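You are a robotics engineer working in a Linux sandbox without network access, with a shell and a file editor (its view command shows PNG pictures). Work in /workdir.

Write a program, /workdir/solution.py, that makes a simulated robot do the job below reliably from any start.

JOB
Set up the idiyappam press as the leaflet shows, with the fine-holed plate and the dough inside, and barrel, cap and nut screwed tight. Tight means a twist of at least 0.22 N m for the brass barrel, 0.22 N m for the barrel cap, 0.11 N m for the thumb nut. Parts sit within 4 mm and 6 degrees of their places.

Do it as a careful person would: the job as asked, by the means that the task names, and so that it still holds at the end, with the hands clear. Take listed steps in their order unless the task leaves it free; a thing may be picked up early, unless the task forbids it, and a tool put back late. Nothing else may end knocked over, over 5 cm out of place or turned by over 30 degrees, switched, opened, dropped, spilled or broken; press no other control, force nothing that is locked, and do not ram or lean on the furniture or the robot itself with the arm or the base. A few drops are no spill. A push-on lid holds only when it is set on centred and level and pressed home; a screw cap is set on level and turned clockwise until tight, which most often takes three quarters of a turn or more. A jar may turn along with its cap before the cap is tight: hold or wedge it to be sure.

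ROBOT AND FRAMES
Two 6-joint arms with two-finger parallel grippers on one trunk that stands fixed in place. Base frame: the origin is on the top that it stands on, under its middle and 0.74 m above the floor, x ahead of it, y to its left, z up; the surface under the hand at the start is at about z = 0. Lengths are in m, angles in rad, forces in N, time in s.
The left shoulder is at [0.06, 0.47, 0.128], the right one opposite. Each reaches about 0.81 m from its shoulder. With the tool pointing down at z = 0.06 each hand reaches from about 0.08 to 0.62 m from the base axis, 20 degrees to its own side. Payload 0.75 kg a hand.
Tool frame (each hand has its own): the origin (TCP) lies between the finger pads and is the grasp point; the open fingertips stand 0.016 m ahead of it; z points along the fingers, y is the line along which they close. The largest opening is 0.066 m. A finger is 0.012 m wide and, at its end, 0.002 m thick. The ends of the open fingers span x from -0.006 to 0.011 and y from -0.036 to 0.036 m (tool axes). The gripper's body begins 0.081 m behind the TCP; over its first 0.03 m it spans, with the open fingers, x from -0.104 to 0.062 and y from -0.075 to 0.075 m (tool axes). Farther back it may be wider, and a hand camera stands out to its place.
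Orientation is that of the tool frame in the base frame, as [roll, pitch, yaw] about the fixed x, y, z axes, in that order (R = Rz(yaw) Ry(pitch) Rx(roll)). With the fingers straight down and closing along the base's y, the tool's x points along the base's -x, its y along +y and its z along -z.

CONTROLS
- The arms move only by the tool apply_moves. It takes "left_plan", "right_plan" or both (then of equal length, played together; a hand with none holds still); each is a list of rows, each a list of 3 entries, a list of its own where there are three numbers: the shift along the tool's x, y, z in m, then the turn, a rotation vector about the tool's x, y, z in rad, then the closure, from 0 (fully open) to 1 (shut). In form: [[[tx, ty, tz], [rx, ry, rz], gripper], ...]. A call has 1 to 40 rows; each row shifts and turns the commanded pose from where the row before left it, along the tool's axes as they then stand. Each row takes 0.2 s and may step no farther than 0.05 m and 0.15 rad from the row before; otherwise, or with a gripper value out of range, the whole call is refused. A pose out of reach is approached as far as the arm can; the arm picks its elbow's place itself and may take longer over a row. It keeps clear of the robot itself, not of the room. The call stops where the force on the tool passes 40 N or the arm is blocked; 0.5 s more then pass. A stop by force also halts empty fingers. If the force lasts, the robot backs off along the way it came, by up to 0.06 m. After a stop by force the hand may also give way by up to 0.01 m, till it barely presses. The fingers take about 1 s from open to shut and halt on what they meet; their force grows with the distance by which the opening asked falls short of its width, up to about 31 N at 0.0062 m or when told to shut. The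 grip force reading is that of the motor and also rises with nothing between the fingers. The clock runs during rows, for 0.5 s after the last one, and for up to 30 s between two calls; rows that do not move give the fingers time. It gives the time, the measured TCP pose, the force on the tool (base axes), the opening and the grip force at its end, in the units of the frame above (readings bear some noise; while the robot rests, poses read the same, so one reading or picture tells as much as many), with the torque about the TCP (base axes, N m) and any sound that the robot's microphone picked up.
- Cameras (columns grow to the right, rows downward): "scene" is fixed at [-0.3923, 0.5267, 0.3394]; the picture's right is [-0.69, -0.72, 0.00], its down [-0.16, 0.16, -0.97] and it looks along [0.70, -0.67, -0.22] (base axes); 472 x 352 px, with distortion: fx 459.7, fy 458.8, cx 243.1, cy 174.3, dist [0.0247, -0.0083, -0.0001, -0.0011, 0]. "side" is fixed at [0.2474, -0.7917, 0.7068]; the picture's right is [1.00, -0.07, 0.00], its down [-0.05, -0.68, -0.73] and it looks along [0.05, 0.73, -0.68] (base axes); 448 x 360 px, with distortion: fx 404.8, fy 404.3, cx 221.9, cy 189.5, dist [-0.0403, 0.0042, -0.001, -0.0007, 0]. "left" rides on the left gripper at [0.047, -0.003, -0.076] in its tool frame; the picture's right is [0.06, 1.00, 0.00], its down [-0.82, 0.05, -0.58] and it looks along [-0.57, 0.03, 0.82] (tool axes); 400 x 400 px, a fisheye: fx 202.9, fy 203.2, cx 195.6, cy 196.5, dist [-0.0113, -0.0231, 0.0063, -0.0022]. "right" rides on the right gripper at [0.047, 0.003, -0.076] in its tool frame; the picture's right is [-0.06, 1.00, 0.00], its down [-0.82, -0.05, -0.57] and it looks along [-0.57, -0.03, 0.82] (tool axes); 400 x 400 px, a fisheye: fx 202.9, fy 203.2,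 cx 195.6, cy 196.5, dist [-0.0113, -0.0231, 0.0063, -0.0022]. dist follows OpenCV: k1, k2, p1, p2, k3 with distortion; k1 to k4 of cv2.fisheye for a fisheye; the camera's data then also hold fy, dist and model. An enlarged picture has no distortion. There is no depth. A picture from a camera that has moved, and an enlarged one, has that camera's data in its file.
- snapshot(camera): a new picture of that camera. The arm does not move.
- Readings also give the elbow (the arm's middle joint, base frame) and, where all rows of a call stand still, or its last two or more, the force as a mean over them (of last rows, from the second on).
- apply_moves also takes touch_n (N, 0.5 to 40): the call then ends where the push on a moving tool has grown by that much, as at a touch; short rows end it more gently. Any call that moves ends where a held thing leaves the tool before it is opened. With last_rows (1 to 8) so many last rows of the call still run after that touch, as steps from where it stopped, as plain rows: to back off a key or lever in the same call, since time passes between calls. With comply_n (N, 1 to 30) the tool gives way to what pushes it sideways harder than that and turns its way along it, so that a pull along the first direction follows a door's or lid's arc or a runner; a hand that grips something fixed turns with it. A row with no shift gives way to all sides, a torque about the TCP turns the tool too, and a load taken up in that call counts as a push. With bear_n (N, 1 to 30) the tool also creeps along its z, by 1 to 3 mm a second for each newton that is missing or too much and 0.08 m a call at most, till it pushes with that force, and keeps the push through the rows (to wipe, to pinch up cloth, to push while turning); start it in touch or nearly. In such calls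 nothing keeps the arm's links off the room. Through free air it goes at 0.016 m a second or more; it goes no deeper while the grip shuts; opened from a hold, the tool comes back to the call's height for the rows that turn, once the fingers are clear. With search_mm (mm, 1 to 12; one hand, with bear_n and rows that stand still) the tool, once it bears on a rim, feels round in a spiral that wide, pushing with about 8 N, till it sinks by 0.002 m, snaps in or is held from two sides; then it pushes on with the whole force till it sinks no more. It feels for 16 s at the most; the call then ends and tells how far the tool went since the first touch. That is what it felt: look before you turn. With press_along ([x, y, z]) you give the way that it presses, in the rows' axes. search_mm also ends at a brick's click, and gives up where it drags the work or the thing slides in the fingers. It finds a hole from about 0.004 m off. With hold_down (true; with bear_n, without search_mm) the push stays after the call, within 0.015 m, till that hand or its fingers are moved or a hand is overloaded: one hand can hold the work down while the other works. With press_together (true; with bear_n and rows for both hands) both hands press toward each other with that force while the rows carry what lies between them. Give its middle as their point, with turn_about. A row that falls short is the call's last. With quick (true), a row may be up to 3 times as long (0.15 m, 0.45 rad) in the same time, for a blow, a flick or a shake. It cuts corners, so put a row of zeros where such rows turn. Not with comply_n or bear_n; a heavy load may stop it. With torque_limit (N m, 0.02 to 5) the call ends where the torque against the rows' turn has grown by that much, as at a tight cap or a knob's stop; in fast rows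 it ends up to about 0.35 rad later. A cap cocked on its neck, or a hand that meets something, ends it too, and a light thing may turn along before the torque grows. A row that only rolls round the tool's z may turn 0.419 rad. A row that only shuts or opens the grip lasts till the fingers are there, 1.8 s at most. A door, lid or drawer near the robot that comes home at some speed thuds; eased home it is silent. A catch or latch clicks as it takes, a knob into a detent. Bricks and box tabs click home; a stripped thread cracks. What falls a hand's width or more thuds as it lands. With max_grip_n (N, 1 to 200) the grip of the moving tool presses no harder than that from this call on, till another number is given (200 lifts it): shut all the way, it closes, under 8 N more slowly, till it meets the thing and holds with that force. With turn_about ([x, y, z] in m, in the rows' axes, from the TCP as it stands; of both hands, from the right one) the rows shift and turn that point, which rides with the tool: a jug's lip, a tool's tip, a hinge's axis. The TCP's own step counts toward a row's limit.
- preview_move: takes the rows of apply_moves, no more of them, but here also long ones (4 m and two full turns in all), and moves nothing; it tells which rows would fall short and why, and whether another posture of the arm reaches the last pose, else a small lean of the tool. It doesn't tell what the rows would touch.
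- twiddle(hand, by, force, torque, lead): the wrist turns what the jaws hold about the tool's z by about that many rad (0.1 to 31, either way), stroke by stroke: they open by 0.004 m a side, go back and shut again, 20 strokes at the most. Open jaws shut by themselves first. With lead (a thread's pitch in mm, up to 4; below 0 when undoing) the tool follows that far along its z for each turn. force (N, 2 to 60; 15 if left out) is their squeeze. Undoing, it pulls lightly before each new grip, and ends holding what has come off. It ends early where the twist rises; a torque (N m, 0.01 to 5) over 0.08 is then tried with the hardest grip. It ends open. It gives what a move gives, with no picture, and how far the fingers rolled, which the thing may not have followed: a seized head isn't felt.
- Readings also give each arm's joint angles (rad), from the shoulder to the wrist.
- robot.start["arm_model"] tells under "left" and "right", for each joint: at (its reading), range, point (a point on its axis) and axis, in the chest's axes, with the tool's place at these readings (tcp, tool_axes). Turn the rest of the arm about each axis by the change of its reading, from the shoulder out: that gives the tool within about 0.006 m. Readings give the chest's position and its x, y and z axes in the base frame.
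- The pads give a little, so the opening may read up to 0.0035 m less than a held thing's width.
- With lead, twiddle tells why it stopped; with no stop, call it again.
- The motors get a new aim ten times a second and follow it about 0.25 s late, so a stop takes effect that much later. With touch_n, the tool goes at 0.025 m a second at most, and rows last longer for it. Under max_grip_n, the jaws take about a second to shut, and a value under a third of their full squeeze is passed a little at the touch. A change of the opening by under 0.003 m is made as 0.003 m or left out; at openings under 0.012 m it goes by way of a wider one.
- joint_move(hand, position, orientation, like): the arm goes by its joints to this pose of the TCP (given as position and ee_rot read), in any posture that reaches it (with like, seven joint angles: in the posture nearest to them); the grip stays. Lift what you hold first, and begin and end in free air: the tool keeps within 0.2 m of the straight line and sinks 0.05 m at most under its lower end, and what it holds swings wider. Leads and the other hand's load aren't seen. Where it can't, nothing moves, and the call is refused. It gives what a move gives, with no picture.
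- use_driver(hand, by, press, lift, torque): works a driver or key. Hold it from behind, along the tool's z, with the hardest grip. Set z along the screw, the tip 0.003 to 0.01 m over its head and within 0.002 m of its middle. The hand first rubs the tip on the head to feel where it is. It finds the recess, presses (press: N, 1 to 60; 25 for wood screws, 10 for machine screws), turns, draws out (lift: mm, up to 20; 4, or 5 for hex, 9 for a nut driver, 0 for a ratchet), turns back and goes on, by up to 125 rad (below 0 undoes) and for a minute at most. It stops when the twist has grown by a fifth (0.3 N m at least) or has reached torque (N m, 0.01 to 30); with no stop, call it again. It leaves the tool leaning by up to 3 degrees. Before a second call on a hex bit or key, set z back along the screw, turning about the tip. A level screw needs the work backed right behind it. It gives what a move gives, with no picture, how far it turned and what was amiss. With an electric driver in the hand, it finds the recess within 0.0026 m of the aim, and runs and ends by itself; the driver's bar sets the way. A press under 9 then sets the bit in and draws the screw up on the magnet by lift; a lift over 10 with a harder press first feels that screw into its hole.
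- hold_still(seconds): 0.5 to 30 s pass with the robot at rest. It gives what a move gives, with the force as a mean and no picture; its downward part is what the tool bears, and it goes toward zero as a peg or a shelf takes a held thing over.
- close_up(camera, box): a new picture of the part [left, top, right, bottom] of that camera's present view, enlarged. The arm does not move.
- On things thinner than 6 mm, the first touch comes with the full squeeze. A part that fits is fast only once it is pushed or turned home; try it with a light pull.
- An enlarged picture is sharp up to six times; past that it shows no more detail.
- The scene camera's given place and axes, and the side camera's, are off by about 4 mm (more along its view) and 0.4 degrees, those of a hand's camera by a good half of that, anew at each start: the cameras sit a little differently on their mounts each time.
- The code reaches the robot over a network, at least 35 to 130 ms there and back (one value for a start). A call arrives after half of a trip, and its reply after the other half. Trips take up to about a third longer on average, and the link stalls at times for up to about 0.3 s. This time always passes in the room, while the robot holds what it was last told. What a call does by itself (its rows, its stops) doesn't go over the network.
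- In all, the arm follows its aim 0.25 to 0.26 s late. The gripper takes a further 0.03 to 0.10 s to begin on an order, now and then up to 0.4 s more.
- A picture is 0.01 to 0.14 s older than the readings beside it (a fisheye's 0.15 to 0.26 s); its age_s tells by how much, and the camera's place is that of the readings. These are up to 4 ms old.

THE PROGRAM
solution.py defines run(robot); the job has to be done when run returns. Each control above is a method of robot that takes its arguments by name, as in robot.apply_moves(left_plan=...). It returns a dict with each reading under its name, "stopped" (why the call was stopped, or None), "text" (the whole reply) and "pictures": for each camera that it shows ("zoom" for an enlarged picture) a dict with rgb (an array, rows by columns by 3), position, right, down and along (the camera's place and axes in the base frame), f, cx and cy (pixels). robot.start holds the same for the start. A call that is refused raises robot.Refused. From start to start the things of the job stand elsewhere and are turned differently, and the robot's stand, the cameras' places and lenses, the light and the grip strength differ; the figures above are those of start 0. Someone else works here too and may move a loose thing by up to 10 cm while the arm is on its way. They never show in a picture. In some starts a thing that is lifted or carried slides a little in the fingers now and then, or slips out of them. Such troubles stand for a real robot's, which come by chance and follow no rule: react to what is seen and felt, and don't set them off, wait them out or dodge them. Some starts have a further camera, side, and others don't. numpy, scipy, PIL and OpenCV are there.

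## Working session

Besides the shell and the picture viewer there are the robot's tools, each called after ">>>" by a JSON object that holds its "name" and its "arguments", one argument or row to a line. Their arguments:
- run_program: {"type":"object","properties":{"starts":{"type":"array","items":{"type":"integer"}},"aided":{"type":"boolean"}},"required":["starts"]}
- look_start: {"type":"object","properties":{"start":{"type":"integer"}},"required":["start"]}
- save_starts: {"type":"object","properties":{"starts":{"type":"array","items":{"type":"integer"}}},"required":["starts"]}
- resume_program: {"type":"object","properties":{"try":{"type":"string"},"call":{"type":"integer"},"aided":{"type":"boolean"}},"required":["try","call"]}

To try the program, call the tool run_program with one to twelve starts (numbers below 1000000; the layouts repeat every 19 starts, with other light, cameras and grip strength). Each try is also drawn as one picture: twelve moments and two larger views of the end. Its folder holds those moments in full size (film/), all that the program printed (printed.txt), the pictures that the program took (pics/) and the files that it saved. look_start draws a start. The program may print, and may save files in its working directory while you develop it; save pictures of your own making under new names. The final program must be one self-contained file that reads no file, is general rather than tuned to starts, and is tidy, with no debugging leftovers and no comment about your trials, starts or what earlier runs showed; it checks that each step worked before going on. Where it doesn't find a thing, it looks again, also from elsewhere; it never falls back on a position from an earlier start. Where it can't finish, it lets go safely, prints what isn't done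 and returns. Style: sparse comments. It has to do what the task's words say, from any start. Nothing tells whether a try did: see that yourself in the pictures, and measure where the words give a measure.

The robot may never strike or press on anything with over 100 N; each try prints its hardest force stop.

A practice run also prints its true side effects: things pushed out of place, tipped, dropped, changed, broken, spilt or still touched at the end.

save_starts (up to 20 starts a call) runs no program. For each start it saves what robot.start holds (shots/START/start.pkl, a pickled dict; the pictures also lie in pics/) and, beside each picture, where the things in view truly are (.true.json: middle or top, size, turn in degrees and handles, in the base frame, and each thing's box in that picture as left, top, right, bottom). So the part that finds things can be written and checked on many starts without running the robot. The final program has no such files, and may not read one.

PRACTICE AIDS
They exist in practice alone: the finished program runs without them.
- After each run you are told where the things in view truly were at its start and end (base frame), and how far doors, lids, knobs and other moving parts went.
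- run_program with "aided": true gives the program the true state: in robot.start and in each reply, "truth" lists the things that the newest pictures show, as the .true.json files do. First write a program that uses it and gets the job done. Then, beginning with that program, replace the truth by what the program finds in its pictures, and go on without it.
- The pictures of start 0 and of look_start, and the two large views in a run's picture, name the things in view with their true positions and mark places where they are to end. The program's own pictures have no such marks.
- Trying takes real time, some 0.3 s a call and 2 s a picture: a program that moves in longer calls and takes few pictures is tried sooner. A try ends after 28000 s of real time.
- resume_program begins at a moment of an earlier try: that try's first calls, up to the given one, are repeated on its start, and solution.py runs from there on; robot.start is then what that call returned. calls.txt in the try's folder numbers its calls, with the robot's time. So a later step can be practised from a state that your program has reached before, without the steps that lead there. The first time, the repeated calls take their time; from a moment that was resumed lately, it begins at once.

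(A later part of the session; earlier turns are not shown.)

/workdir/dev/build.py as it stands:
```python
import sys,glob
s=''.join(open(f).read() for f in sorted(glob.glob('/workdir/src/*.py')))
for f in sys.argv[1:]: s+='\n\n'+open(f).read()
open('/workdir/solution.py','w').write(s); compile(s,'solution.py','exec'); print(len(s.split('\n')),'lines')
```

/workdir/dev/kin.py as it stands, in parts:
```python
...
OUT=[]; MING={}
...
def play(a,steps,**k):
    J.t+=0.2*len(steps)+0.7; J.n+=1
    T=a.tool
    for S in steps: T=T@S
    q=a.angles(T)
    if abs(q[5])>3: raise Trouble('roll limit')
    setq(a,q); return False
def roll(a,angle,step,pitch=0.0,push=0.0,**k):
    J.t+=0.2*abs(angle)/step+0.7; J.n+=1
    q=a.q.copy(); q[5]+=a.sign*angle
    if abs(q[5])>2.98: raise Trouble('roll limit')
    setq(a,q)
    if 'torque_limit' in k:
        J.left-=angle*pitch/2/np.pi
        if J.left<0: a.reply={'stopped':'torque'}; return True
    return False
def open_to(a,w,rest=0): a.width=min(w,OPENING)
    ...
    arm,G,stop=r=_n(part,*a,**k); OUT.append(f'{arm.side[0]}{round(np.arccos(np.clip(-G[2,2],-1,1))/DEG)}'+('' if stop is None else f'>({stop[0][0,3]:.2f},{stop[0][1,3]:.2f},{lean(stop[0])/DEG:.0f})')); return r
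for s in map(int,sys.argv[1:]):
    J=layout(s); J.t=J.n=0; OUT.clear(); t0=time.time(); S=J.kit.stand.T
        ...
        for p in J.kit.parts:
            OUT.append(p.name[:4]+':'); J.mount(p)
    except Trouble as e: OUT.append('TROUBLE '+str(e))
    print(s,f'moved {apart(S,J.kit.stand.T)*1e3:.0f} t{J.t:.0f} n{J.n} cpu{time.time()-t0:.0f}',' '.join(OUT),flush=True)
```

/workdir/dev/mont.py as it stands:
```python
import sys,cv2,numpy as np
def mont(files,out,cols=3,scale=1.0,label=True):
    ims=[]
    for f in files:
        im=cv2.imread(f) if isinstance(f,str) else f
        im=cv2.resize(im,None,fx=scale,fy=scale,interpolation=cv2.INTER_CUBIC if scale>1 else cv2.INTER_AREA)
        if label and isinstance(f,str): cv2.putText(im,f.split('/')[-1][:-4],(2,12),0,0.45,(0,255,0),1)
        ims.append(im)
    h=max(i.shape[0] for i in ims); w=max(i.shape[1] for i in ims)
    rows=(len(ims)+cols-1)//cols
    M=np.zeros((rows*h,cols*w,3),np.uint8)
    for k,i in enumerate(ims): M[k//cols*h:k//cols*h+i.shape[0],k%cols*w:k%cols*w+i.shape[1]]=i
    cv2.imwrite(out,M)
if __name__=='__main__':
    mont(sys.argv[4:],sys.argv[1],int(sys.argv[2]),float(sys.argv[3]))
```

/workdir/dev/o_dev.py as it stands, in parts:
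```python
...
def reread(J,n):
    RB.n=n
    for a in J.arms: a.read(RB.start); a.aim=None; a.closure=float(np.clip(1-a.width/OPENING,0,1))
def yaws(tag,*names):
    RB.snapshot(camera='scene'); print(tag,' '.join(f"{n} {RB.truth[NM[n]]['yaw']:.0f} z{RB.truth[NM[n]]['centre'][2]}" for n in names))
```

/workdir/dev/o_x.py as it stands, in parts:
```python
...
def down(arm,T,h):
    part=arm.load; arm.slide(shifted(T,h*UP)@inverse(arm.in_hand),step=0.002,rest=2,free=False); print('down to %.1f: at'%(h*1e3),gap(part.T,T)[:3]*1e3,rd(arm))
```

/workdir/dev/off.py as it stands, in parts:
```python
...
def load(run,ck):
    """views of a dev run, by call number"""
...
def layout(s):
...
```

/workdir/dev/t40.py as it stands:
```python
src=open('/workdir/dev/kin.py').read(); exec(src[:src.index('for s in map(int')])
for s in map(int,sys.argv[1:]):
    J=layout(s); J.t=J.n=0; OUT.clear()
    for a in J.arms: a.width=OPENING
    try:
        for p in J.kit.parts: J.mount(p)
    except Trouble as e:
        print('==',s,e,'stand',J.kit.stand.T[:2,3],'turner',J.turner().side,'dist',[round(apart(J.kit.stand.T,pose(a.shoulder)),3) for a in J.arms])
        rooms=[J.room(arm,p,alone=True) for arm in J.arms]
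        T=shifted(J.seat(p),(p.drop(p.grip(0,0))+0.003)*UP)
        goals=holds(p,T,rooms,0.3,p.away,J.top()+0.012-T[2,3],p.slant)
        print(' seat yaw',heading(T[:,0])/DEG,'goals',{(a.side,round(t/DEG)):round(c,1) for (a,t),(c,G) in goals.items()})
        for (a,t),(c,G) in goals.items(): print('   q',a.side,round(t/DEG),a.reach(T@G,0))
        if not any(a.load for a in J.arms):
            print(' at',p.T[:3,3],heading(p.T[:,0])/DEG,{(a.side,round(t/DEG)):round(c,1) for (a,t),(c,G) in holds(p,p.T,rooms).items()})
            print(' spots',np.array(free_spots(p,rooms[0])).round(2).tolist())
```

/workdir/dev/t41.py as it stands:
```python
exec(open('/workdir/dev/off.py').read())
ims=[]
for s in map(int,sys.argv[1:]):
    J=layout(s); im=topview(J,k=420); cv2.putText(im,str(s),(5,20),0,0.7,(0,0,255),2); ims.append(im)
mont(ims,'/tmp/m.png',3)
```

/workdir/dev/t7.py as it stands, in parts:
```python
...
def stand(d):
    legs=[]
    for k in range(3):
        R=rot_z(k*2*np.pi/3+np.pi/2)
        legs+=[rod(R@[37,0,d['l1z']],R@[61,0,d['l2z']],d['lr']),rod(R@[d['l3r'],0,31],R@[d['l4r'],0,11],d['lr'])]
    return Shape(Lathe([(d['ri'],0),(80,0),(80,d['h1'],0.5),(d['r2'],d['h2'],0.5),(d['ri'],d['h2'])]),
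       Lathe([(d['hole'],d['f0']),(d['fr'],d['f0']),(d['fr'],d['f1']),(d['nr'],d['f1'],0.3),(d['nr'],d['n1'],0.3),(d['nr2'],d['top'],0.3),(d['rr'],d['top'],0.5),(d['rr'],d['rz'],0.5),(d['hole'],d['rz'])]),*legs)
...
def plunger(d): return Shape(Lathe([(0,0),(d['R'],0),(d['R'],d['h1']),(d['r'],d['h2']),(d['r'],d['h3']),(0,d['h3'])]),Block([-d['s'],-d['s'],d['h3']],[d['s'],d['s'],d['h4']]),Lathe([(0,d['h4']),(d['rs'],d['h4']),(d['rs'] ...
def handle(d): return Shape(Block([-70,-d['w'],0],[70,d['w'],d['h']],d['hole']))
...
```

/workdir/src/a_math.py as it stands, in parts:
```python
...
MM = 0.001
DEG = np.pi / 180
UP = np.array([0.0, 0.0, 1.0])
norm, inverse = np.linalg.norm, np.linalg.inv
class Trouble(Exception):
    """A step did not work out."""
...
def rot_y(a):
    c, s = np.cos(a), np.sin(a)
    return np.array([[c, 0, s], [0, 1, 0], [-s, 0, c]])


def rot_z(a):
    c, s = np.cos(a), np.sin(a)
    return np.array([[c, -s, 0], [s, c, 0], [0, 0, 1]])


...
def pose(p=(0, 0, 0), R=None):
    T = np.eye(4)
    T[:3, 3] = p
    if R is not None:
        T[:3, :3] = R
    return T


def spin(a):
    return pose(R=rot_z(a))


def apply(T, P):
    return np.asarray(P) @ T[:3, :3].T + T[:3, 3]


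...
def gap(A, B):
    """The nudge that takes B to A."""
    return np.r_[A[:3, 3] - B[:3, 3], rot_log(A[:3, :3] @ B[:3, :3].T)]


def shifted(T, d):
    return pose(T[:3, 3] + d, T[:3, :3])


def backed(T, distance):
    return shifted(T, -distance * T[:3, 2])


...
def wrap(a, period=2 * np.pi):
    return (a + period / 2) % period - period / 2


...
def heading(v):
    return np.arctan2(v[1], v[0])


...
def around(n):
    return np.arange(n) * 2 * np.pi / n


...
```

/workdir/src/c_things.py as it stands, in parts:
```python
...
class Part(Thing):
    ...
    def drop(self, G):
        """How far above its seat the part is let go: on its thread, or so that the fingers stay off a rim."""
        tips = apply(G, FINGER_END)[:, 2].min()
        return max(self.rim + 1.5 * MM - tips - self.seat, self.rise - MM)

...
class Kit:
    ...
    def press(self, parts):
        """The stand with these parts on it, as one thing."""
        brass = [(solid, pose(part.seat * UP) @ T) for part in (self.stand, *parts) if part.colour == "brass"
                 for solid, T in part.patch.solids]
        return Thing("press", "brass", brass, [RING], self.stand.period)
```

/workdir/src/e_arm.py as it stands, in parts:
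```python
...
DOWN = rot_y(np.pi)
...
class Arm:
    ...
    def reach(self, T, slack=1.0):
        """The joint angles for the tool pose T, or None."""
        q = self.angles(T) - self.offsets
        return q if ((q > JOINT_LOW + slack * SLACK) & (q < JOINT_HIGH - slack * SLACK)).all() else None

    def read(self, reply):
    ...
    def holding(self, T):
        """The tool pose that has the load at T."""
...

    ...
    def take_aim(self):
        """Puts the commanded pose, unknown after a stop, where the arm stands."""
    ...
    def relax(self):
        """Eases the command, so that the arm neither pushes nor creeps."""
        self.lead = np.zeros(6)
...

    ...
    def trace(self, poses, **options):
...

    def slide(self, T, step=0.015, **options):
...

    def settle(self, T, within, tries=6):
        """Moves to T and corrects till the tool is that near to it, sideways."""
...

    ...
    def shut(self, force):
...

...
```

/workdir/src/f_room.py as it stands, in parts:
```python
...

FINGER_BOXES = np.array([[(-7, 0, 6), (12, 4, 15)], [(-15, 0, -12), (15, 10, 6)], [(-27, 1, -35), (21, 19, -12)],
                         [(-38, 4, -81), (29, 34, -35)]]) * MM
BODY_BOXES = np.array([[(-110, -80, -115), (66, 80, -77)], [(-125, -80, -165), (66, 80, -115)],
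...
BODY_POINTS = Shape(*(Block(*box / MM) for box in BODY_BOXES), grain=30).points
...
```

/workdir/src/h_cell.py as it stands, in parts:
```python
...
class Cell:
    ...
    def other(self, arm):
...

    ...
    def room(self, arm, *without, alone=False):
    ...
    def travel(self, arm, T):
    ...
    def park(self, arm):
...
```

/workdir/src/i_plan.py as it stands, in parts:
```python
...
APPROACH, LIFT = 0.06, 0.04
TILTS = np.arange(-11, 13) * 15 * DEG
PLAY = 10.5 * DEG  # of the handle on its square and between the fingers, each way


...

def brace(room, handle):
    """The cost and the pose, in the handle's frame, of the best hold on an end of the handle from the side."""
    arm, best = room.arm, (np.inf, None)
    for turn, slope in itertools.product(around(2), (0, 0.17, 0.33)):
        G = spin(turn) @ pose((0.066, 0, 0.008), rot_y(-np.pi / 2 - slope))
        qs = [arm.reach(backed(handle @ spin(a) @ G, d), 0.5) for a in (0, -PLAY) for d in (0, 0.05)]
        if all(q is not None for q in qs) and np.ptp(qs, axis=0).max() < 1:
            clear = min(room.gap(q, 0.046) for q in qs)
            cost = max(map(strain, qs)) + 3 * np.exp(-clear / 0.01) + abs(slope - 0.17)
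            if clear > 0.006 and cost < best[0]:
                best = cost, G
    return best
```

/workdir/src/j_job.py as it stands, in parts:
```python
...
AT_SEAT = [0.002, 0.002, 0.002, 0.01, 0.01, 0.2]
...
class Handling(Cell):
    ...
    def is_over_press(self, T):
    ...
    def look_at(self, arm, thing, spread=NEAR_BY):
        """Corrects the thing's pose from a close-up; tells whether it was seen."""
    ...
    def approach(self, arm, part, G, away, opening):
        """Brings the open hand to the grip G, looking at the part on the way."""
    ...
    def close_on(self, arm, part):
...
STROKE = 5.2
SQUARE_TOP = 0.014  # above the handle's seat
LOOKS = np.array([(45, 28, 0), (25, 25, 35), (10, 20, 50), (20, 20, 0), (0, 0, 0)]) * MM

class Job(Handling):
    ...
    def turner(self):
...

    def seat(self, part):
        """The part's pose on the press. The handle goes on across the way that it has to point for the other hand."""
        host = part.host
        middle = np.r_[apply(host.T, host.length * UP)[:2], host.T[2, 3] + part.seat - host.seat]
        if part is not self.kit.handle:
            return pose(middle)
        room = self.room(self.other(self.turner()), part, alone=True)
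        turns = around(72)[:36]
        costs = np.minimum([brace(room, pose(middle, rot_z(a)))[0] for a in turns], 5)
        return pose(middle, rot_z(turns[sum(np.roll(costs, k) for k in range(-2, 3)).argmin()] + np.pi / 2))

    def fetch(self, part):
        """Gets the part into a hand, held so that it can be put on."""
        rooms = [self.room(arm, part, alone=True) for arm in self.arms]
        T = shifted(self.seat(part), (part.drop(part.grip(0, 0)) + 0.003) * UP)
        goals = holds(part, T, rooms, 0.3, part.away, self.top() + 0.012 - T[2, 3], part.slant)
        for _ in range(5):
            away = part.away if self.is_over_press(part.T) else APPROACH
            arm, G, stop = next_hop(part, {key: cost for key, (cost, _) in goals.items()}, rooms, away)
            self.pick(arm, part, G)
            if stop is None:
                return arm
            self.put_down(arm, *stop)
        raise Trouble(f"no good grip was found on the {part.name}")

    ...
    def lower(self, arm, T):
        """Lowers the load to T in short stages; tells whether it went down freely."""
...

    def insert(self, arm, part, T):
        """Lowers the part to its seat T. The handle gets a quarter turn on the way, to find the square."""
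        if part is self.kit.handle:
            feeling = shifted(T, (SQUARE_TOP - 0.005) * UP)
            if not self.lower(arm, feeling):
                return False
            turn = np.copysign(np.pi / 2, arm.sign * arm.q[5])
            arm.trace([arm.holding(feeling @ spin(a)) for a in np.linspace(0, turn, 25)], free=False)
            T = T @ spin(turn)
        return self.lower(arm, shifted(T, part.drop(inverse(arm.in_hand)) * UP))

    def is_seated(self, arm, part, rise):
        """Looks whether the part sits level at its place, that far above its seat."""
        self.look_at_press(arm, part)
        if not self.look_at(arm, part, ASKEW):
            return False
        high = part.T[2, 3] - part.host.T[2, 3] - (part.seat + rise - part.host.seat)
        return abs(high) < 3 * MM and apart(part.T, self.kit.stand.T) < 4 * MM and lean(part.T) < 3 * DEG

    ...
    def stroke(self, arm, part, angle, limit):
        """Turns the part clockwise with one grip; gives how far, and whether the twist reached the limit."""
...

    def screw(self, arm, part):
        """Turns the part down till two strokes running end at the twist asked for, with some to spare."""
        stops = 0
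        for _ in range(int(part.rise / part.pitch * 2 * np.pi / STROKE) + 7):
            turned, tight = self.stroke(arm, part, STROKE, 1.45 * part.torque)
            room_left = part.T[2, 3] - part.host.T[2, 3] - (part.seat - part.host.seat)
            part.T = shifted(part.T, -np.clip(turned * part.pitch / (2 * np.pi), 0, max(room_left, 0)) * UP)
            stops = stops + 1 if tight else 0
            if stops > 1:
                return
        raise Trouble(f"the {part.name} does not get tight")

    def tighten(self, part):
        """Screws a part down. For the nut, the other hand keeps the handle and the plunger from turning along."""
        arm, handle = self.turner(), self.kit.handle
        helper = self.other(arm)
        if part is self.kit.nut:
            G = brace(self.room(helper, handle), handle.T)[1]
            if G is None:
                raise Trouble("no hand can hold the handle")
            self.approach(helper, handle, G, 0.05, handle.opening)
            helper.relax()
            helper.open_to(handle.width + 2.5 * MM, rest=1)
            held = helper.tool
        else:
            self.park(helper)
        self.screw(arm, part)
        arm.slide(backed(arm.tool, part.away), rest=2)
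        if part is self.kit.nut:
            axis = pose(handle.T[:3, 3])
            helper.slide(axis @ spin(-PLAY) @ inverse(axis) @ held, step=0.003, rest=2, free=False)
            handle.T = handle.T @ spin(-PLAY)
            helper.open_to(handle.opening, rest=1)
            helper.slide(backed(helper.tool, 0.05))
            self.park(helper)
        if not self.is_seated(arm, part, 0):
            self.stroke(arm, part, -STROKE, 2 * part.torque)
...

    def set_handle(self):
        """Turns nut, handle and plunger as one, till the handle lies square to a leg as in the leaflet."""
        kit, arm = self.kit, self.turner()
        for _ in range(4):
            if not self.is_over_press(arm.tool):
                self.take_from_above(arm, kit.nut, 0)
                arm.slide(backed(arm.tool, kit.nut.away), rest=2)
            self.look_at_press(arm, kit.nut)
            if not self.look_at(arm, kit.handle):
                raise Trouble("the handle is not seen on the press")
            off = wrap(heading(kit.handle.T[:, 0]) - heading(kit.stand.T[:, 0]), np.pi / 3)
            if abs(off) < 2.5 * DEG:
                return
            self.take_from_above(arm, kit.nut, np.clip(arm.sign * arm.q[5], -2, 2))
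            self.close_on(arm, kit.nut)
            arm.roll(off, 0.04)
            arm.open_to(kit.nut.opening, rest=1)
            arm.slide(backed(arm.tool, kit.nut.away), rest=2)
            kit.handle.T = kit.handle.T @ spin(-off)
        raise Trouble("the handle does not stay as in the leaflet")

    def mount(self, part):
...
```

```bash
cd /workdir && python3 - <<'EOF'
import pickle,numpy as np
log=pickle.load(open('runs/039_start0/log.pkl','rb'))
last=None
for n,k,r in log:
    if 380<r['call']<540 and r.get('truth'):
        T={t['name']:t for t in r['truth']}
        s=[(x[:8],T[x]['yaw'],T[x]['centre'][2]) for x in('cross handle','brass plunger') if x in T]
        if s!=last: print(r['call'],n,s, (s[1][1]-s[0][1])%90 if len(s)==2 else '')
        last=s
EOF
```

```text
381 apply_moves [('cross ha', 170.0, 0.247), ('brass pl', -106.0, 0.173)] 84.0
385 apply_moves [('cross ha', 170.0, 0.24), ('brass pl', -106.0, 0.173)] 84.0
387 apply_moves [('cross ha', 170.0, 0.242), ('brass pl', -106.0, 0.173)] 84.0
389 apply_moves [('cross ha', 170.0, 0.236), ('brass pl', -106.0, 0.173)] 84.0
390 apply_moves [('cross ha', 170.0, 0.23), ('brass pl', -106.0, 0.173)] 84.0
391 apply_moves [('cross ha', 170.0, 0.224), ('brass pl', -106.0, 0.173)] 84.0
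392 apply_moves [('cross ha', 170.0, 0.218), ('brass pl', -106.0, 0.174)] 84.0
393 apply_moves [('cross ha', 80.0, 0.218), ('brass pl', 179.0, 0.173)] 9.0
394 apply_moves [('cross ha', 80.0, 0.213), ('brass pl', 179.0, 0.172)] 9.0
395 apply_moves [('cross ha', 80.0, 0.21), ('brass pl', 178.0, 0.173)] 8.0
396 apply_moves [('cross ha', 80.0, 0.207), ('brass pl', 178.0, 0.173)] 8.0
423 apply_moves [('cross ha', 80.0, 0.206), ('brass pl', 178.0, 0.172)] 8.0
424 apply_moves [('cross ha', 80.0, 0.207), ('brass pl', 178.0, 0.173)] 8.0
447 apply_moves [('cross ha', 79.0, 0.207), ('brass pl', 159.0, 0.174)] 80.0
448 apply_moves [('cross ha', 78.0, 0.207), ('brass pl', 159.0, 0.174)] 81.0
449 apply_moves [('cross ha', 79.0, 0.207), ('brass pl', 160.0, 0.173)] 81.0
455 apply_moves [('cross ha', 80.0, 0.207), ('brass pl', 161.0, 0.174)] 81.0
456 apply_moves [('cross ha', 78.0, 0.208), ('brass pl', 159.0, 0.174)] 81.0
457 apply_moves [('cross ha', 78.0, 0.208), ('brass pl', 159.0, 0.175)] 81.0
458 apply_moves [('cross ha', 79.0, 0.207), ('brass pl', 160.0, 0.173)] 81.0
467 apply_moves [('cross ha', 79.0, 0.207), ('brass pl', 160.0, 0.174)] 81.0
468 apply_moves [('cross ha', 80.0, 0.207), ('brass pl', 160.0, 0.174)] 80.0
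469 apply_moves [('cross ha', 80.0, 0.207), ('brass pl', 161.0, 0.173)] 81.0
477 apply_moves [('cross ha', 80.0, 0.207), ('brass pl', 161.0, 0.174)] 81.0
478 apply_moves [('cross ha', 79.0, 0.207), ('brass pl', 160.0, 0.174)] 81.0
480 apply_moves [('cross ha', 79.0, 0.207), ('brass pl', 160.0, 0.173)] 81.0
481 apply_moves [('cross ha', 80.0, 0.207), ('brass pl', 161.0, 0.173)] 81.0
485 apply_moves [('cross ha', 79.0, 0.207), ('brass pl', 161.0, 0.174)] 82.0
486 apply_moves [('cross ha', 79.0, 0.207), ('brass pl', 160.0, 0.174)] 81.0
487 apply_moves [('cross ha', 79.0, 0.207), ('brass pl', 160.0, 0.173)] 81.0
489 apply_moves [('cross ha', 79.0, 0.207), ('brass pl', 161.0, 0.173)] 82.0
493 apply_moves [('cross ha', 79.0, 0.207), ('brass pl', 161.0, 0.174)] 82.0
494 apply_moves [('cross ha', 79.0, 0.207), ('brass pl', 160.0, 0.174)] 81.0
496 apply_moves [('cross ha', 79.0, 0.207), ('brass pl', 160.0, 0.173)] 81.0
499 apply_moves [('cross ha', 79.0, 0.207), ('brass pl', 161.0, 0.173)] 82.0
503 apply_moves [('cross ha', 79.0, 0.207), ('brass pl', 160.0, 0.174)] 81.0
505 apply_moves [('cross ha', 79.0, 0.207), ('brass pl', 161.0, 0.173)] 82.0
506 apply_moves [('cross ha', 80.0, 0.207), ('brass pl', 161.0, 0.173)] 81.0
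514 apply_moves [('cross ha', 80.0, 0.207), ('brass pl', 161.0, 0.174)] 81.0
515 apply_moves [('cross ha', 77.0, 0.207), ('brass pl', 158.0, 0.174)] 81.0
516 joint_move [('cross ha', 77.0, 0.206), ('brass pl', 158.0, 0.172)] 81.0
517 apply_moves [('cross ha', 77.0, 0.205), ('brass pl', 158.0, 0.171)] 81.0
518 apply_moves [('cross ha', 78.0, 0.207), ('brass pl', 159.0, 0.173)] 81.0
519 apply_moves [('cross ha', 80.0, 0.206), ('brass pl', 160.0, 0.172)] 80.0
520 close_up [('cross ha', 79.0, 0.206), ('brass pl', 160.0, 0.172)] 81.0
521 apply_moves [('cross ha', 80.0, 0.206), ('brass pl', 160.0, 0.172)] 80.0
522 apply_moves [('cross ha', 80.0, 0.206), ('brass pl', 160.0, 0.173)] 80.0
524 apply_moves [('cross ha', 80.0, 0.205), ('brass pl', 160.0, 0.172)] 80.0
528 apply_moves [('cross ha', 79.0, 0.206), ('brass pl', 160.0, 0.172)] 81.0
529 apply_moves [('cross ha', 77.0, 0.206), ('brass pl', 157.0, 0.172)] 80.0
532 apply_moves [('cross ha', 77.0, 0.206), ('brass pl', 158.0, 0.173)] 81.0
533 apply_moves [('cross ha', 77.0, 0.207), ('brass pl', 158.0, 0.173)] 81.0
534 apply_moves [('cross ha', 70.0, 0.206), ('brass pl', 151.0, 0.173)] 81.0
535 apply_moves [('cross ha', 69.0, 0.207), ('brass pl', 150.0, 0.173)] 81.0
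```

```bash
cd /workdir && cat >> dev/o_dev.py <<'EOF'
def stem_hold(J,helper):
    K=J.kit; room=J.room(helper,K.plunger); best=(np.inf,None)
    for turn,slope,flip in itertools.product(around(36),(0,0.17,0.33),around(2)):
        T=pose(np.r_[K.plunger.T[:2,3],0.171],rot_z(turn)@rot_y(np.pi/2+slope)@rot_z(flip))@pose((-0.003,0,-0.003))
        qs=[helper.reach(backed(T,d),0.5) for d in (0,0.05)]
        if all(q is not None for q in qs) and np.ptp(qs,axis=0).max()<1:
            clear=min(room.gap(q,0.034) for q in qs); cost=max(map(strain,qs))+3*np.exp(-clear/0.01)+slope
            if clear>0.003 and cost<best[0]: best=cost,T,(turn/DEG,slope,flip,clear,qs[0])
    return best
EOF
cat > dev/o_t.py <<'EOF'
RESUME='/workdir/runs/039_start0/ck_428.pkl'
def go(J):
    reread(J,532); helper,arm=J.arms; K=J.kit; N=('nut','handle','plunger')
    K.nut.T=shifted(K.nut.T,-0.006*UP)
    helper.open_to(0.046); helper.slide(backed(helper.tool,0.05)); arm.take_aim()
    c,T,info=stem_hold(J,helper); print(info)
    helper.open_to(0.034); J.travel(helper,backed(T,0.05)); helper.slide(backed(T,0.02),rest=2); b=K.plunger.T; J.look_at(helper,K.plunger,AT_SEAT)
    T=shifted(T,(apply(K.plunger.T,0.05*UP)-b[:3,3])*[1,1,0]); helper.settle(T,0.8*MM); helper.relax(); helper.shut(200); print('w',helper.width)
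    yaws('start',*N); J.close_on(arm,K.nut); yaws('closed',*N)
    for a in (0.08,)*6+(-0.08,)*8:
        q=arm.q[5]; arm.roll(a,0.04); yaws(f'roll {a} dq {(arm.q[5]-q)/DEG:.1f} M {arm.reply["right_moment"][2]}',*N)
EOF
python3 dev/build.py dev/o_dev.py dev/o_t.py
```

```text
1847 lines
```

>>> {"name": "resume_program", "arguments": {
  "try": "039_start0",
  "call": 532,
  "aided": true
}}

```text
start 0: the program ran to its end; ended at 883 s after 46 calls; force stops 0; side effects: press plunger is still touched; press nut is still touched; press handle is still touched; picture: runs/041_start0/film.png
truly, at the start (base frame, m): press stand middle [0.288, -0.08, 0.036], turned -119.0 degrees; fine-holed plate middle [0.416, 0.177, 0.026], turned -92.0 degrees; dough roll middle [0.211, 0.283, 0.027], turned -58.0 degrees; brass plunger middle [0.253, -0.29, 0.053], turned 158.0 degrees; cross handle middle [0.437, -0.178, 0.008], turned -89.0 degrees; brass barrel middle [0.24, 0.124, 0.029], turned 37.0 degrees; barrel cap middle [0.287, -0.397, 0.012], turned 59.0 degrees; thumb nut middle [0.536, -0.312, 0.01], turned -102.0 degrees; slotted plate middle [0.413, 0.097, 0.026], turned -62.0 degrees; plate rest middle [0.416, 0.177, 0.011], turned -92.0 degrees; star plate middle [0.418, 0.257, 0.026], turned -92.0 degrees; leaflet middle [0.645, -0.022, 0.133], turned -84.0 degrees; steel saucer middle [0.211, 0.283, 0.006], turned -58.0 degrees
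truly, at the end (base frame, m): press stand middle [0.287, -0.08, 0.036], turned -119.0 degrees; brass plunger middle [0.287, -0.08, 0.174], turned 161.0 degrees; cross handle middle [0.286, -0.08, 0.207], turned 80.0 degrees; brass barrel middle [0.287, -0.08, 0.1], turned -106.0 degrees; barrel cap middle [0.287, -0.08, 0.14], turned 104.0 degrees; thumb nut middle [0.286, -0.08, 0.224], turned 164.0 degrees; slotted plate middle [0.413, 0.097, 0.026], turned -62.0 degrees; plate rest middle [0.416, 0.177, 0.011], turned -92.0 degrees; leaflet middle [0.645, -0.022, 0.133], turned -84.0 degrees; star plate middle [0.418, 0.257, 0.026], turned -92.0 degrees; steel saucer middle [0.211, 0.283, 0.006], turned -58.0 degrees
(np.float64(260.0), 0, np.float64(0.0), np.float64(0.0058631166523982646), array([ 0.92,  0.53,  1.7 ,  2.1 ,  1.01, -2.35]))
w 0.0101
start nut 160 z0.224 handle 80 z0.207 plunger 161 z0.174
closed nut 160 z0.224 handle 80 z0.207 plunger 161 z0.174
roll 0.08 dq 3.2 M 0.2 nut 157 z0.224 handle 80 z0.207 plunger 161 z0.174
roll 0.08 dq 4.6 M 0.23 nut 152 z0.224 handle 80 z0.207 plunger 161 z0.174
roll 0.08 dq 4.3 M 0.25 nut 148 z0.224 handle 80 z0.207 plunger 161 z0.174
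roll 0.08 dq 4.6 M 0.25 nut 144 z0.224 handle 80 z0.207 plunger 161 z0.173
roll 0.08 dq 4.5 M 0.23 nut 139 z0.224 handle 80 z0.207 plunger 160 z0.173
roll 0.08 dq 4.6 M 0.27 nut 135 z0.224 handle 80 z0.207 plunger 160 z0.173
roll -0.08 dq -1.6 M -0.15 nut 135 z0.224 handle 80 z0.207 plunger 160 z0.173
roll -0.08 dq -4.1 M -0.22 nut 137 z0.224 handle 80 z0.207 plunger 161 z0.173
roll -0.08 dq -4.5 M -0.2 nut 141 z0.224 handle 80 z0.206 plunger 161 z0.173
roll -0.08 dq -4.7 M -0.18 nut 146 z0.224 handle 80 z0.207 plunger 161 z0.173
roll -0.08 dq -5.1 M -0.18 nut 151 z0.224 handle 80 z0.207 plunger 161 z0.174
roll -0.08 dq -4.4 M -0.18 nut 155 z0.224 handle 80 z0.207 plunger 161 z0.174
roll -0.08 dq -4.5 M -0.19 nut 160 z0.224 handle 80 z0.207 plunger 161 z0.174
roll -0.08 dq -4.7 M -0.11 nut 164 z0.224 handle 80 z0.207 plunger 161 z0.174
```

```bash
cd /workdir && python3 - <<'EOF'
def sub(f,a,b,n=1):
    s=open(f).read(); assert s.count(a)>=1,(f,a); open(f,'w').write(s.replace(a,b) if n==0 else s.replace(a,b,n))
sub('src/i_plan.py','''PLAY = 10.5 * DEG  # of the handle on its square and between the fingers, each way
''','')
s=open('src/i_plan.py').read()
s=s[:s.index('def brace')]+'''def stem_hold(room, cap):
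    """The best grip from the side on the plunger's stem, in the cap's frame, below a hand that turns the nut."""
    arm, options = room.arm, []
    swept = [apply(cap @ pose(0.1 * UP, DOWN) @ spin(a), BODY_POINTS) for a in around(12)]
    room.points = np.concatenate([room.points, *swept])
    for turn, slope, roll in itertools.product(around(36), (0, 0.17), around(2)):
        G = pose(0.044 * UP, rot_z(turn) @ rot_y(np.pi / 2 + slope) @ rot_z(roll)) @ pose((-3 * MM, 0, -3 * MM))
        qs = [arm.reach(backed(cap @ G, away), 0.5) for away in (0, APPROACH)]
        if all(q is not None for q in qs) and np.ptp(qs, axis=0).max() < 1:
            clear = min(room.gap(q, 0.034) for q in qs)
            if clear > 3 * MM:
                options.append((max(map(strain, qs)) + 3 * np.exp(-clear / 0.01) + slope, G))
    if not options:
        raise Trouble("no hand can hold the plunger's stem")
    return min(options, key=lambda option: option[0])[1]
'''
open('src/i_plan.py','w').write(s)
f='src/j_job.py'
s=open(f).read()
i,j=s.index('    def seat(self'),s.index('    def fetch(')
s=s[:i]+'''    def seat(self, part):
        """The part's pose on the press.

        The handle is to end square to a leg and out of the way of the hand that holds the stem. It goes on a
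        quarter turn from there.
        """
        kit, host = self.kit, part.host
        middle = np.r_[apply(host.T, host.length * UP)[:2], host.T[2, 3] + part.seat - host.seat]
        if part is not kit.handle:
            return pose(middle)
        room = self.room(self.other(self.turner()), part, kit.plunger, alone=True)
        way = heading((kit.cap.T @ stem_hold(room, kit.cap.T))[:, 2])
        return pose(middle, rot_z(way - wrap(way + np.pi / 2 - heading(kit.stand.T[:, 0]), np.pi / 3)))

'''+s[j:]
i,j=s.index('    def insert(self'),s.index('    def is_seated(')
s=s[:i]+'''    def insert(self, arm, part, T):
        """Lowers the part to its seat T.

        The handle is turned on the way till it has found the square, and back to the middle of its play.
        """
        if part is self.kit.handle:
            feeling = shifted(T, (SQUARE_TOP - 0.005) * UP)
            if not self.lower(arm, feeling):
                return False
            way = np.copysign(1, arm.sign * arm.q[5])
            turns = way * np.r_[np.linspace(0, np.pi / 2 + PLAY, 28), np.pi / 2 + PLAY * np.array([1, 0.6, 0.3, 0])]
            arm.trace([arm.holding(feeling @ spin(a)) for a in turns], free=False)
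            T = T @ spin(turns[-1])
        return self.lower(arm, shifted(T, part.drop(inverse(arm.in_hand)) * UP))

'''+s[j:]
i,j=s.index('    def screw(self'),s.index('    def set_handle(')
s=s[:i]+'''    def screw(self, arm, part):
        """Turns the part down till the twist asked for, with some to spare, is met at once by a second stroke."""
        was_tight = False
        for _ in range(int(part.rise / part.pitch * 2 * np.pi / STROKE) + 7):
            turned, tight = self.stroke(arm, part, STROKE, 1.4 * part.torque)
            room_left = part.T[2, 3] - part.host.T[2, 3] - (part.seat - part.host.seat)
            part.T = shifted(part.T, -np.clip(turned * part.pitch / (2 * np.pi), 0, max(room_left, 0)) * UP)
            if was_tight and tight and turned < 0.7:
                return
            was_tight = tight
        raise Trouble(f"the {part.name} does not get tight")

    def tighten(self, part):
        """Screws a part down. For the nut, the other hand keeps the plunger from turning along."""
        kit, arm = self.kit, self.turner()
        helper = self.other(arm)
        if part is kit.nut:
            if not self.is_over_press(arm.tool):
                self.park(arm)
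            G = stem_hold(self.room(helper, kit.plunger, alone=True), kit.cap.T)
            self.approach(helper, kit.cap, G, APPROACH, kit.plunger.opening)
            helper.relax()
            self.close_on(helper, kit.plunger)
        else:
            self.park(helper)
        self.screw(arm, part)
        arm.slide(backed(arm.tool, part.away), rest=2)
        if part is kit.nut:
            helper.open_to(kit.plunger.opening, rest=1)
            helper.slide(backed(helper.tool, APPROACH))
            self.park(helper)
        if not self.is_seated(arm, part, 0):
            self.stroke(arm, part, -STROKE, 2 * part.torque)
            raise Trouble(f"the {part.name} has jammed on its thread")

'''+s[j:]
s=s.replace('''SQUARE_TOP = 0.014  # above the handle's seat
''','''SQUARE_TOP, PLAY = 0.014, 9 * DEG  # of the plunger's square, above the handle's seat and each way in its hole
''')
open(f,'w').write(s)
s=open('dev/o_dev.py').read(); i=s.index('def stem_hold(J'); open('dev/o_dev.py','w').write(s[:i])
sub('dev/kin.py',"J.mount(p)\n    except","J.mount(p)\n        OUT.append('handle %.0f'%(wrap(heading(J.kit.handle.T[:,0])-heading(J.kit.stand.T[:,0]),np.pi/3)/DEG))\n    except")
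sub('dev/kin.py',"for s in map(int","""_s=stem_hold
def stem_hold(room,cap):
    G=_s(room,cap); T=cap@G
    if J.kit.nut in J.fitted: OUT.append(f'stem {heading(T[:,2])/DEG:.0f} cam{T[2,0]:+.1f} gap{room.gap(room.arm.reach(T,0),0.034)*1e3:.0f} q{room.arm.reach(T,0)[3:]}')
    return G
for s in map(int""")
EOF
(OMP_NUM_THREADS=1 python3 dev/kin.py 0 1 2 3 4 5 6 7 8 > /tmp/k1.txt 2>&1 & OMP_NUM_THREADS=1 python3 dev/kin.py 9 10 11 12 13 14 16 17 18 > /tmp/k2.txt 2>&1; wait); cat /tmp/k1.txt /tmp/k2.txt | sed 's/fine.*hand:/hand:/'
```

```text
0 moved 0 t174 n55 cpu1 fine: l15 barr: l60 TROUBLE the barrel does not get tight
1 moved 0 t168 n54 cpu1 fine: l0 barr: l60 TROUBLE the barrel does not get tight
2 moved 0 t180 n55 cpu1 fine: l15 barr: r60 TROUBLE the barrel does not get tight
3 moved 18 t190 n63 cpu2 fine: l0 barr: r45 TROUBLE the barrel does not get tight
4 moved 0 t160 n54 cpu1 fine: l0 barr: l15 TROUBLE the barrel does not get tight
5 moved 0 t181 n61 cpu5 fine: l0 barr: l105>(0.22,0.14,97) l60 TROUBLE the barrel does not get tight
6 moved 0 t186 n55 cpu1 fine: l15 barr: l60 TROUBLE the barrel does not get tight
7 moved 23 t204 n70 cpu6 fine: l15 barr: l90>(0.19,0.07,97) l60 TROUBLE the barrel does not get tight
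8 moved 29 t205 n70 cpu6 fine: l0 barr: l105>(0.44,0.09,97) r60 TROUBLE the barrel does not get tight
9 moved 23 t190 n63 cpu2 fine: l0 barr: r60 TROUBLE the barrel does not get tight
10 moved 0 t198 n62 cpu5 fine: l15 barr: l120>(0.16,0.18,97) l60 TROUBLE the barrel does not get tight
11 moved 0 t180 n61 cpu5 fine: l0 barr: l105>(0.22,0.18,97) l60 TROUBLE the barrel does not get tight
12 moved 0 t178 n55 cpu1 fine: l15 barr: l60 TROUBLE the barrel does not get tight
13 moved 0 t177 n55 cpu1 fine: l0 barr: l60 TROUBLE the barrel does not get tight
14 moved 33 t186 n61 cpu2 fine: l0 barr: l60 TROUBLE the barrel does not get tight
16 moved 18 t190 n63 cpu2 fine: l15 barr: l60 TROUBLE the barrel does not get tight
17 moved 0 t179 n56 cpu1 fine: l0 barr: r45 TROUBLE the barrel does not get tight
18 moved 75 t214 n70 cpu6 fine: l15 barr: l90>(0.26,0.04,97) l60 TROUBLE the barrel does not get tight
```

```bash
cd /workdir && python3 - <<'EOF'
s=open('dev/kin.py').read()
s=s.replace("    q=a.q.copy(); q[5]+=a.sign*angle\n","    if 'torque_limit' in k and J.left<0: angle=0.2\n    q=a.q.copy(); q[5]+=a.sign*angle\n")
open('dev/kin.py','w').write(s)
EOF
(OMP_NUM_THREADS=1 python3 dev/kin.py 0 1 2 3 4 5 6 7 8 > /tmp/k1.txt 2>&1 & OMP_NUM_THREADS=1 python3 dev/kin.py 9 10 11 12 13 14 16 17 18 > /tmp/k2.txt 2>&1; wait); cat /tmp/k1.txt /tmp/k2.txt | sed 's/fine.*hand:/hand:/'
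```

```text
0 moved 0 t322 n132 cpu3 hand: r0 nut: r0 TROUBLE no hand can hold the plunger's stem
1 moved 0 t381 n156 cpu20 hand: r0>(0.36,0.00,0) l0 nut: r30>(0.38,0.10,0) l0 TROUBLE no hand can hold the plunger's stem
2 moved 0 t328 n131 cpu4 hand: r0 nut: r0 TROUBLE no hand can hold the plunger's stem
3 moved 18 t406 n165 cpu21 hand: r0>(0.35,0.00,0) l0 nut: r15>(0.37,0.04,0) l0 TROUBLE no hand can hold the plunger's stem
4 moved 0 t336 n142 cpu19 hand: r0>(0.37,0.00,0) l0 nut: r30>(0.38,0.05,0) TROUBLE there is no clear way for the right arm
5 moved 0 t343 n149 cpu13 hand: r0 nut: r0 TROUBLE no hand can hold the plunger's stem
6 moved 0 t334 n131 cpu4 hand: r0 nut: r0 TROUBLE no hand can hold the plunger's stem
7 moved 23 t387 n161 cpu21 hand: r0 nut: r15>(0.31,-0.05,0) r0 TROUBLE no hand can hold the plunger's stem
8 moved 29 t407 n172 cpu24 hand: r15>(0.40,0.05,0) l0 nut: r30>(0.41,0.06,0) l0 TROUBLE no hand can hold the plunger's stem
9 moved 23 t396 n166 cpu19 hand: r0>(0.28,-0.04,0) l0 nut: r0>(0.37,0.00,0) l0 TROUBLE no hand can hold the plunger's stem
10 moved 0 t375 n146 cpu15 hand: r0 nut: r0 TROUBLE no hand can hold the plunger's stem
11 moved 0 t394 n163 cpu24 hand: r0>(0.34,0.00,0) l0 nut: r15>(0.33,0.05,0) l0 TROUBLE no hand can hold the plunger's stem
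12 moved 0 t307 n121 cpu11 hand: r0 nut: TROUBLE neither hand can take the nut
13 moved 0 t329 n131 cpu4 hand: r0 nut: r0 TROUBLE no hand can hold the plunger's stem
14 moved 33 t367 n151 cpu20 hand: r15>(0.42,0.00,0) l15>(0.43,0.05,0) l0 nut: TROUBLE neither hand can take the nut
16 moved 18 t359 n146 cpu6 hand: r30>(0.46,-0.08,0) r0 nut: r0 stem -53 cam-1.0 gap3 q[-2.68  0.81  2.81] TROUBLE there is no clear way for the left arm
17 moved 0 t399 n158 cpu19 hand: r0>(0.24,-0.04,0) l0 nut: r0>(0.23,-0.04,0) l0 TROUBLE no hand can hold the plunger's stem
18 moved 75 t374 n147 cpu9 hand: r0 nut: r0 TROUBLE no hand can hold the plunger's stem
```

```bash
cd /workdir && cat > dev/t43.py <<'EOF'
exec(open('/workdir/dev/off.py').read())
for s in map(int,sys.argv[1:]):
    J=layout(s); K=J.kit
    for p in K.parts[:5]: p.T=J.seat(p); J.fitted.append(p)
    helper=J.other(J.turner())
    room=J.room(helper,K.handle,K.plunger,alone=True); G=stem_hold(room,K.cap.T); T=K.cap.T@G
    K.handle.T=J.seat(K.handle)@spin(np.pi/2); K.nut.T=J.seat(K.nut)
    print(s,helper.side,'way',heading(T[:,2])/DEG,'cam',T[2,0],'handle',heading(K.handle.T[:,0])/DEG)
    for name,room in (('nohandle',J.room(helper,K.handle,K.nut,K.plunger,alone=True)),('handle',J.room(helper,K.plunger,alone=True)),('swept',room)):
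        out=[]
        for turn, slope, roll in itertools.product(around(36), (0, 0.17), around(2)):
            G = pose(0.044 * UP, rot_z(turn) @ rot_y(np.pi / 2 + slope) @ rot_z(roll)) @ pose((-3 * MM, 0, -3 * MM))
            qs = [helper.reach(backed(K.cap.T @ G, away), 0.5) for away in (0, APPROACH)]
            if all(q is not None for q in qs) and np.ptp(qs, axis=0).max() < 1:
                out.append(f'{turn/DEG:.0f}/{slope}/{"du"[int(roll>0)]}:{min(room.gap(q,0.034) for q in qs)*1e3:.0f}')
        print('  ',name,' '.join(out))
EOF
python3 dev/t43.py 0 1
```

```text
0 left way -120.00000000000001 cam -1.0 handle -58.99999999999999
   nohandle 220/0/d:9 220/0/u:0 220/0.17/d:10 220/0.17/u:1 230/0/d:9 230/0/u:0 230/0.17/d:10 230/0.17/u:2 240/0/d:9 240/0/u:0 240/0.17/d:10 240/0.17/u:1 250/0/d:9 250/0/u:0 250/0.17/d:11 250/0.17/u:2 260/0/d:9 260/0/u:0 260/0.17/d:10 260/0.17/u:1 270/0/d:9 270/0/u:0 270/0.17/d:10 270/0.17/u:2 280/0/d:9 280/0/u:0 280/0.17/d:10 280/0.17/u:1 300/0/u:0 300/0.17/d:10 300/0.17/u:1
   handle 220/0/d:0 220/0/u:0 220/0.17/d:0 220/0.17/u:1 230/0/d:0 230/0/u:0 230/0.17/d:0 230/0.17/u:2 240/0/d:0 240/0/u:0 240/0.17/d:0 240/0.17/u:0 250/0/d:0 250/0/u:0 250/0.17/d:0 250/0.17/u:0 260/0/d:0 260/0/u:0 260/0.17/d:0 260/0.17/u:0 270/0/d:0 270/0/u:0 270/0.17/d:0 270/0.17/u:0 280/0/d:0 280/0/u:0 280/0.17/d:0 280/0.17/u:0 300/0/u:0 300/0.17/d:4 300/0.17/u:0
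   swept 220/0/d:5 220/0/u:0 220/0.17/d:0 220/0.17/u:1 230/0/d:5 230/0/u:0 230/0.17/d:0 230/0.17/u:2 240/0/d:5 240/0/u:0 240/0.17/d:0 240/0.17/u:1 250/0/d:5 250/0/u:0 250/0.17/d:0 250/0.17/u:2 260/0/d:5 260/0/u:0 260/0.17/d:0 260/0.17/u:1 270/0/d:5 270/0/u:0 270/0.17/d:0 270/0.17/u:2 280/0/d:5 280/0/u:0 280/0.17/d:0 280/0.17/u:1 300/0/u:0 300/0.17/d:0 300/0.17/u:1
1 right way 119.99999999999999 cam -1.0 handle -133.00000000000006
   nohandle 80/0/u:0 80/0.17/d:10 80/0.17/u:1 90/0/d:9 90/0/u:0 90/0.17/d:10 90/0.17/u:2 100/0/d:9 100/0/u:0 100/0.17/d:10 100/0.17/u:1 110/0/d:9 110/0/u:0 110/0.17/d:11 110/0.17/u:2 120/0/d:9 120/0/u:0 120/0.17/d:10 120/0.17/u:1 130/0/d:9 130/0/u:0 130/0.17/d:10 130/0.17/u:2 140/0/d:9 140/0/u:0 140/0.17/d:10 140/0.17/u:1
   handle 80/0/u:0 80/0.17/d:0 80/0.17/u:0 90/0/d:0 90/0/u:0 90/0.17/d:0 90/0.17/u:0 100/0/d:0 100/0/u:0 100/0.17/d:0 100/0.17/u:0 110/0/d:0 110/0/u:0 110/0.17/d:0 110/0.17/u:0 120/0/d:0 120/0/u:0 120/0.17/d:0 120/0.17/u:1 130/0/d:0 130/0/u:0 130/0.17/d:0 130/0.17/u:2 140/0/d:1 140/0/u:0 140/0.17/d:0 140/0.17/u:1
   swept 80/0/u:0 80/0.17/d:0 80/0.17/u:1 90/0/d:5 90/0/u:0 90/0.17/d:0 90/0.17/u:2 100/0/d:5 100/0/u:0 100/0.17/d:0 100/0.17/u:1 110/0/d:5 110/0/u:0 110/0.17/d:0 110/0.17/u:2 120/0/d:5 120/0/u:0 120/0.17/d:0 120/0.17/u:1 130/0/d:5 130/0/u:0 130/0.17/d:0 130/0.17/u:2 140/0/d:5 140/0/u:0 140/0.17/d:0 140/0.17/u:1
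```

```bash
cd /workdir && python3 - <<'EOF'
def sub(f,a,b,n=1):
    s=open(f).read(); assert s.count(a)>=1,(f,a); open(f,'w').write(s.replace(a,b) if n==0 else s.replace(a,b,n))
sub('src/f_room.py','''[(-15, 0, -12), (15, 10, 6)], [(-27, 1, -35), (21, 19, -12)],
                         [(-38, 4, -81), (29, 34, -35)]]) * MM''','''[(-15, 0, -12), (15, 10, 6)], [(-19, 1, -23), (18, 15, -12)],
                         [(-25, 1, -35), (21, 19, -23)], [(-38, 4, -81), (29, 34, -35)]]) * MM''')
sub('src/i_plan.py','''        G = pose(0.044 * UP, rot_z(turn) @ rot_y(np.pi / 2 + slope) @ rot_z(roll)) @ pose((-3 * MM, 0, -3 * MM))
''','''        G = backed(pose(0.042 * UP, rot_z(turn) @ rot_y(np.pi / 2 + slope) @ rot_z(roll)), 3 * MM)
''')
sub('src/i_plan.py','(0, 0.17), around(2)','(0, 0.08), around(2)')
EOF
python3 dev/t43.py 0 | grep -v nohandle; python3 dev/t40.py 12 14 2>&1 | sed 's/np.float64//g' | tail -22; python3 dev/t41.py 4 12 14
```

```text
0 left way -109.99999999999999 cam -1.0 handle 0.9999999999999887
   handle 220/0/d:0 220/0/u:1 220/0.17/d:0 220/0.17/u:0 230/0/d:0 230/0/u:1 230/0.17/d:0 230/0.17/u:0 240/0/d:0 240/0/u:1 240/0.17/d:0 240/0.17/u:0 250/0/d:0 250/0/u:3 250/0.17/d:0 250/0.17/u:2 260/0/d:5 260/0/u:3 260/0.17/d:2 260/0.17/u:6 270/0/d:6 270/0/u:3 270/0.17/d:3 270/0.17/u:6 280/0/d:5 280/0/u:3 280/0.17/d:2 280/0.17/u:6 300/0/u:1 300/0.17/d:0 300/0.17/u:0
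   swept 220/0/d:5 220/0/u:3 220/0.17/d:0 220/0.17/u:6 230/0/d:5 230/0/u:4 230/0.17/d:0 230/0.17/u:6 240/0/d:5 240/0/u:3 240/0.17/d:0 240/0.17/u:6 250/0/d:5 250/0/u:3 250/0.17/d:0 250/0.17/u:7 260/0/d:5 260/0/u:3 260/0.17/d:0 260/0.17/u:6 270/0/d:5 270/0/u:3 270/0.17/d:0 270/0.17/u:6 280/0/d:5 280/0/u:3 280/0.17/d:0 280/0.17/u:6 300/0/u:4 300/0.17/d:0 300/0.17/u:6
Traceback (most recent call last):
  File "/workdir/dev/t40.py", line 6, in <module>
    for p in J.kit.parts: J.mount(p)
                          ~~~~~~~^^^
  File "/workdir/src/j_job.py", line 364, in mount
    self.put_on(self.fetch(part), part)
                ~~~~~~~~~~^^^^^^
  File "/workdir/src/j_job.py", line 189, in fetch
    arm, G, stop = next_hop(part, {key: cost for key, (cost, _) in goals.items()}, rooms, away)
                   ~~~~~~~~^^^^^^^^^^^^^^^^^^^^^^^^^^^^^^^^^^^^^^^^^^^^^^^^^^^^^^^^^^^^^^^^^^^^
  File "<string>", line 38, in next_hop
  File "/workdir/src/i_plan.py", line 85, in next_hop
    raise Trouble(f"neither hand can take the {part.name}")
Trouble: neither hand can take the nut

During handling of the above exception, another exception occurred:

Traceback (most recent call last):
  File "/workdir/dev/t40.py", line 16, in <module>
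    print(' spots',np.array(free_spots(p,rooms[0])).round(2).tolist())
                            ^^^^^^^^^^
NameError: name 'free_spots' is not defined
```

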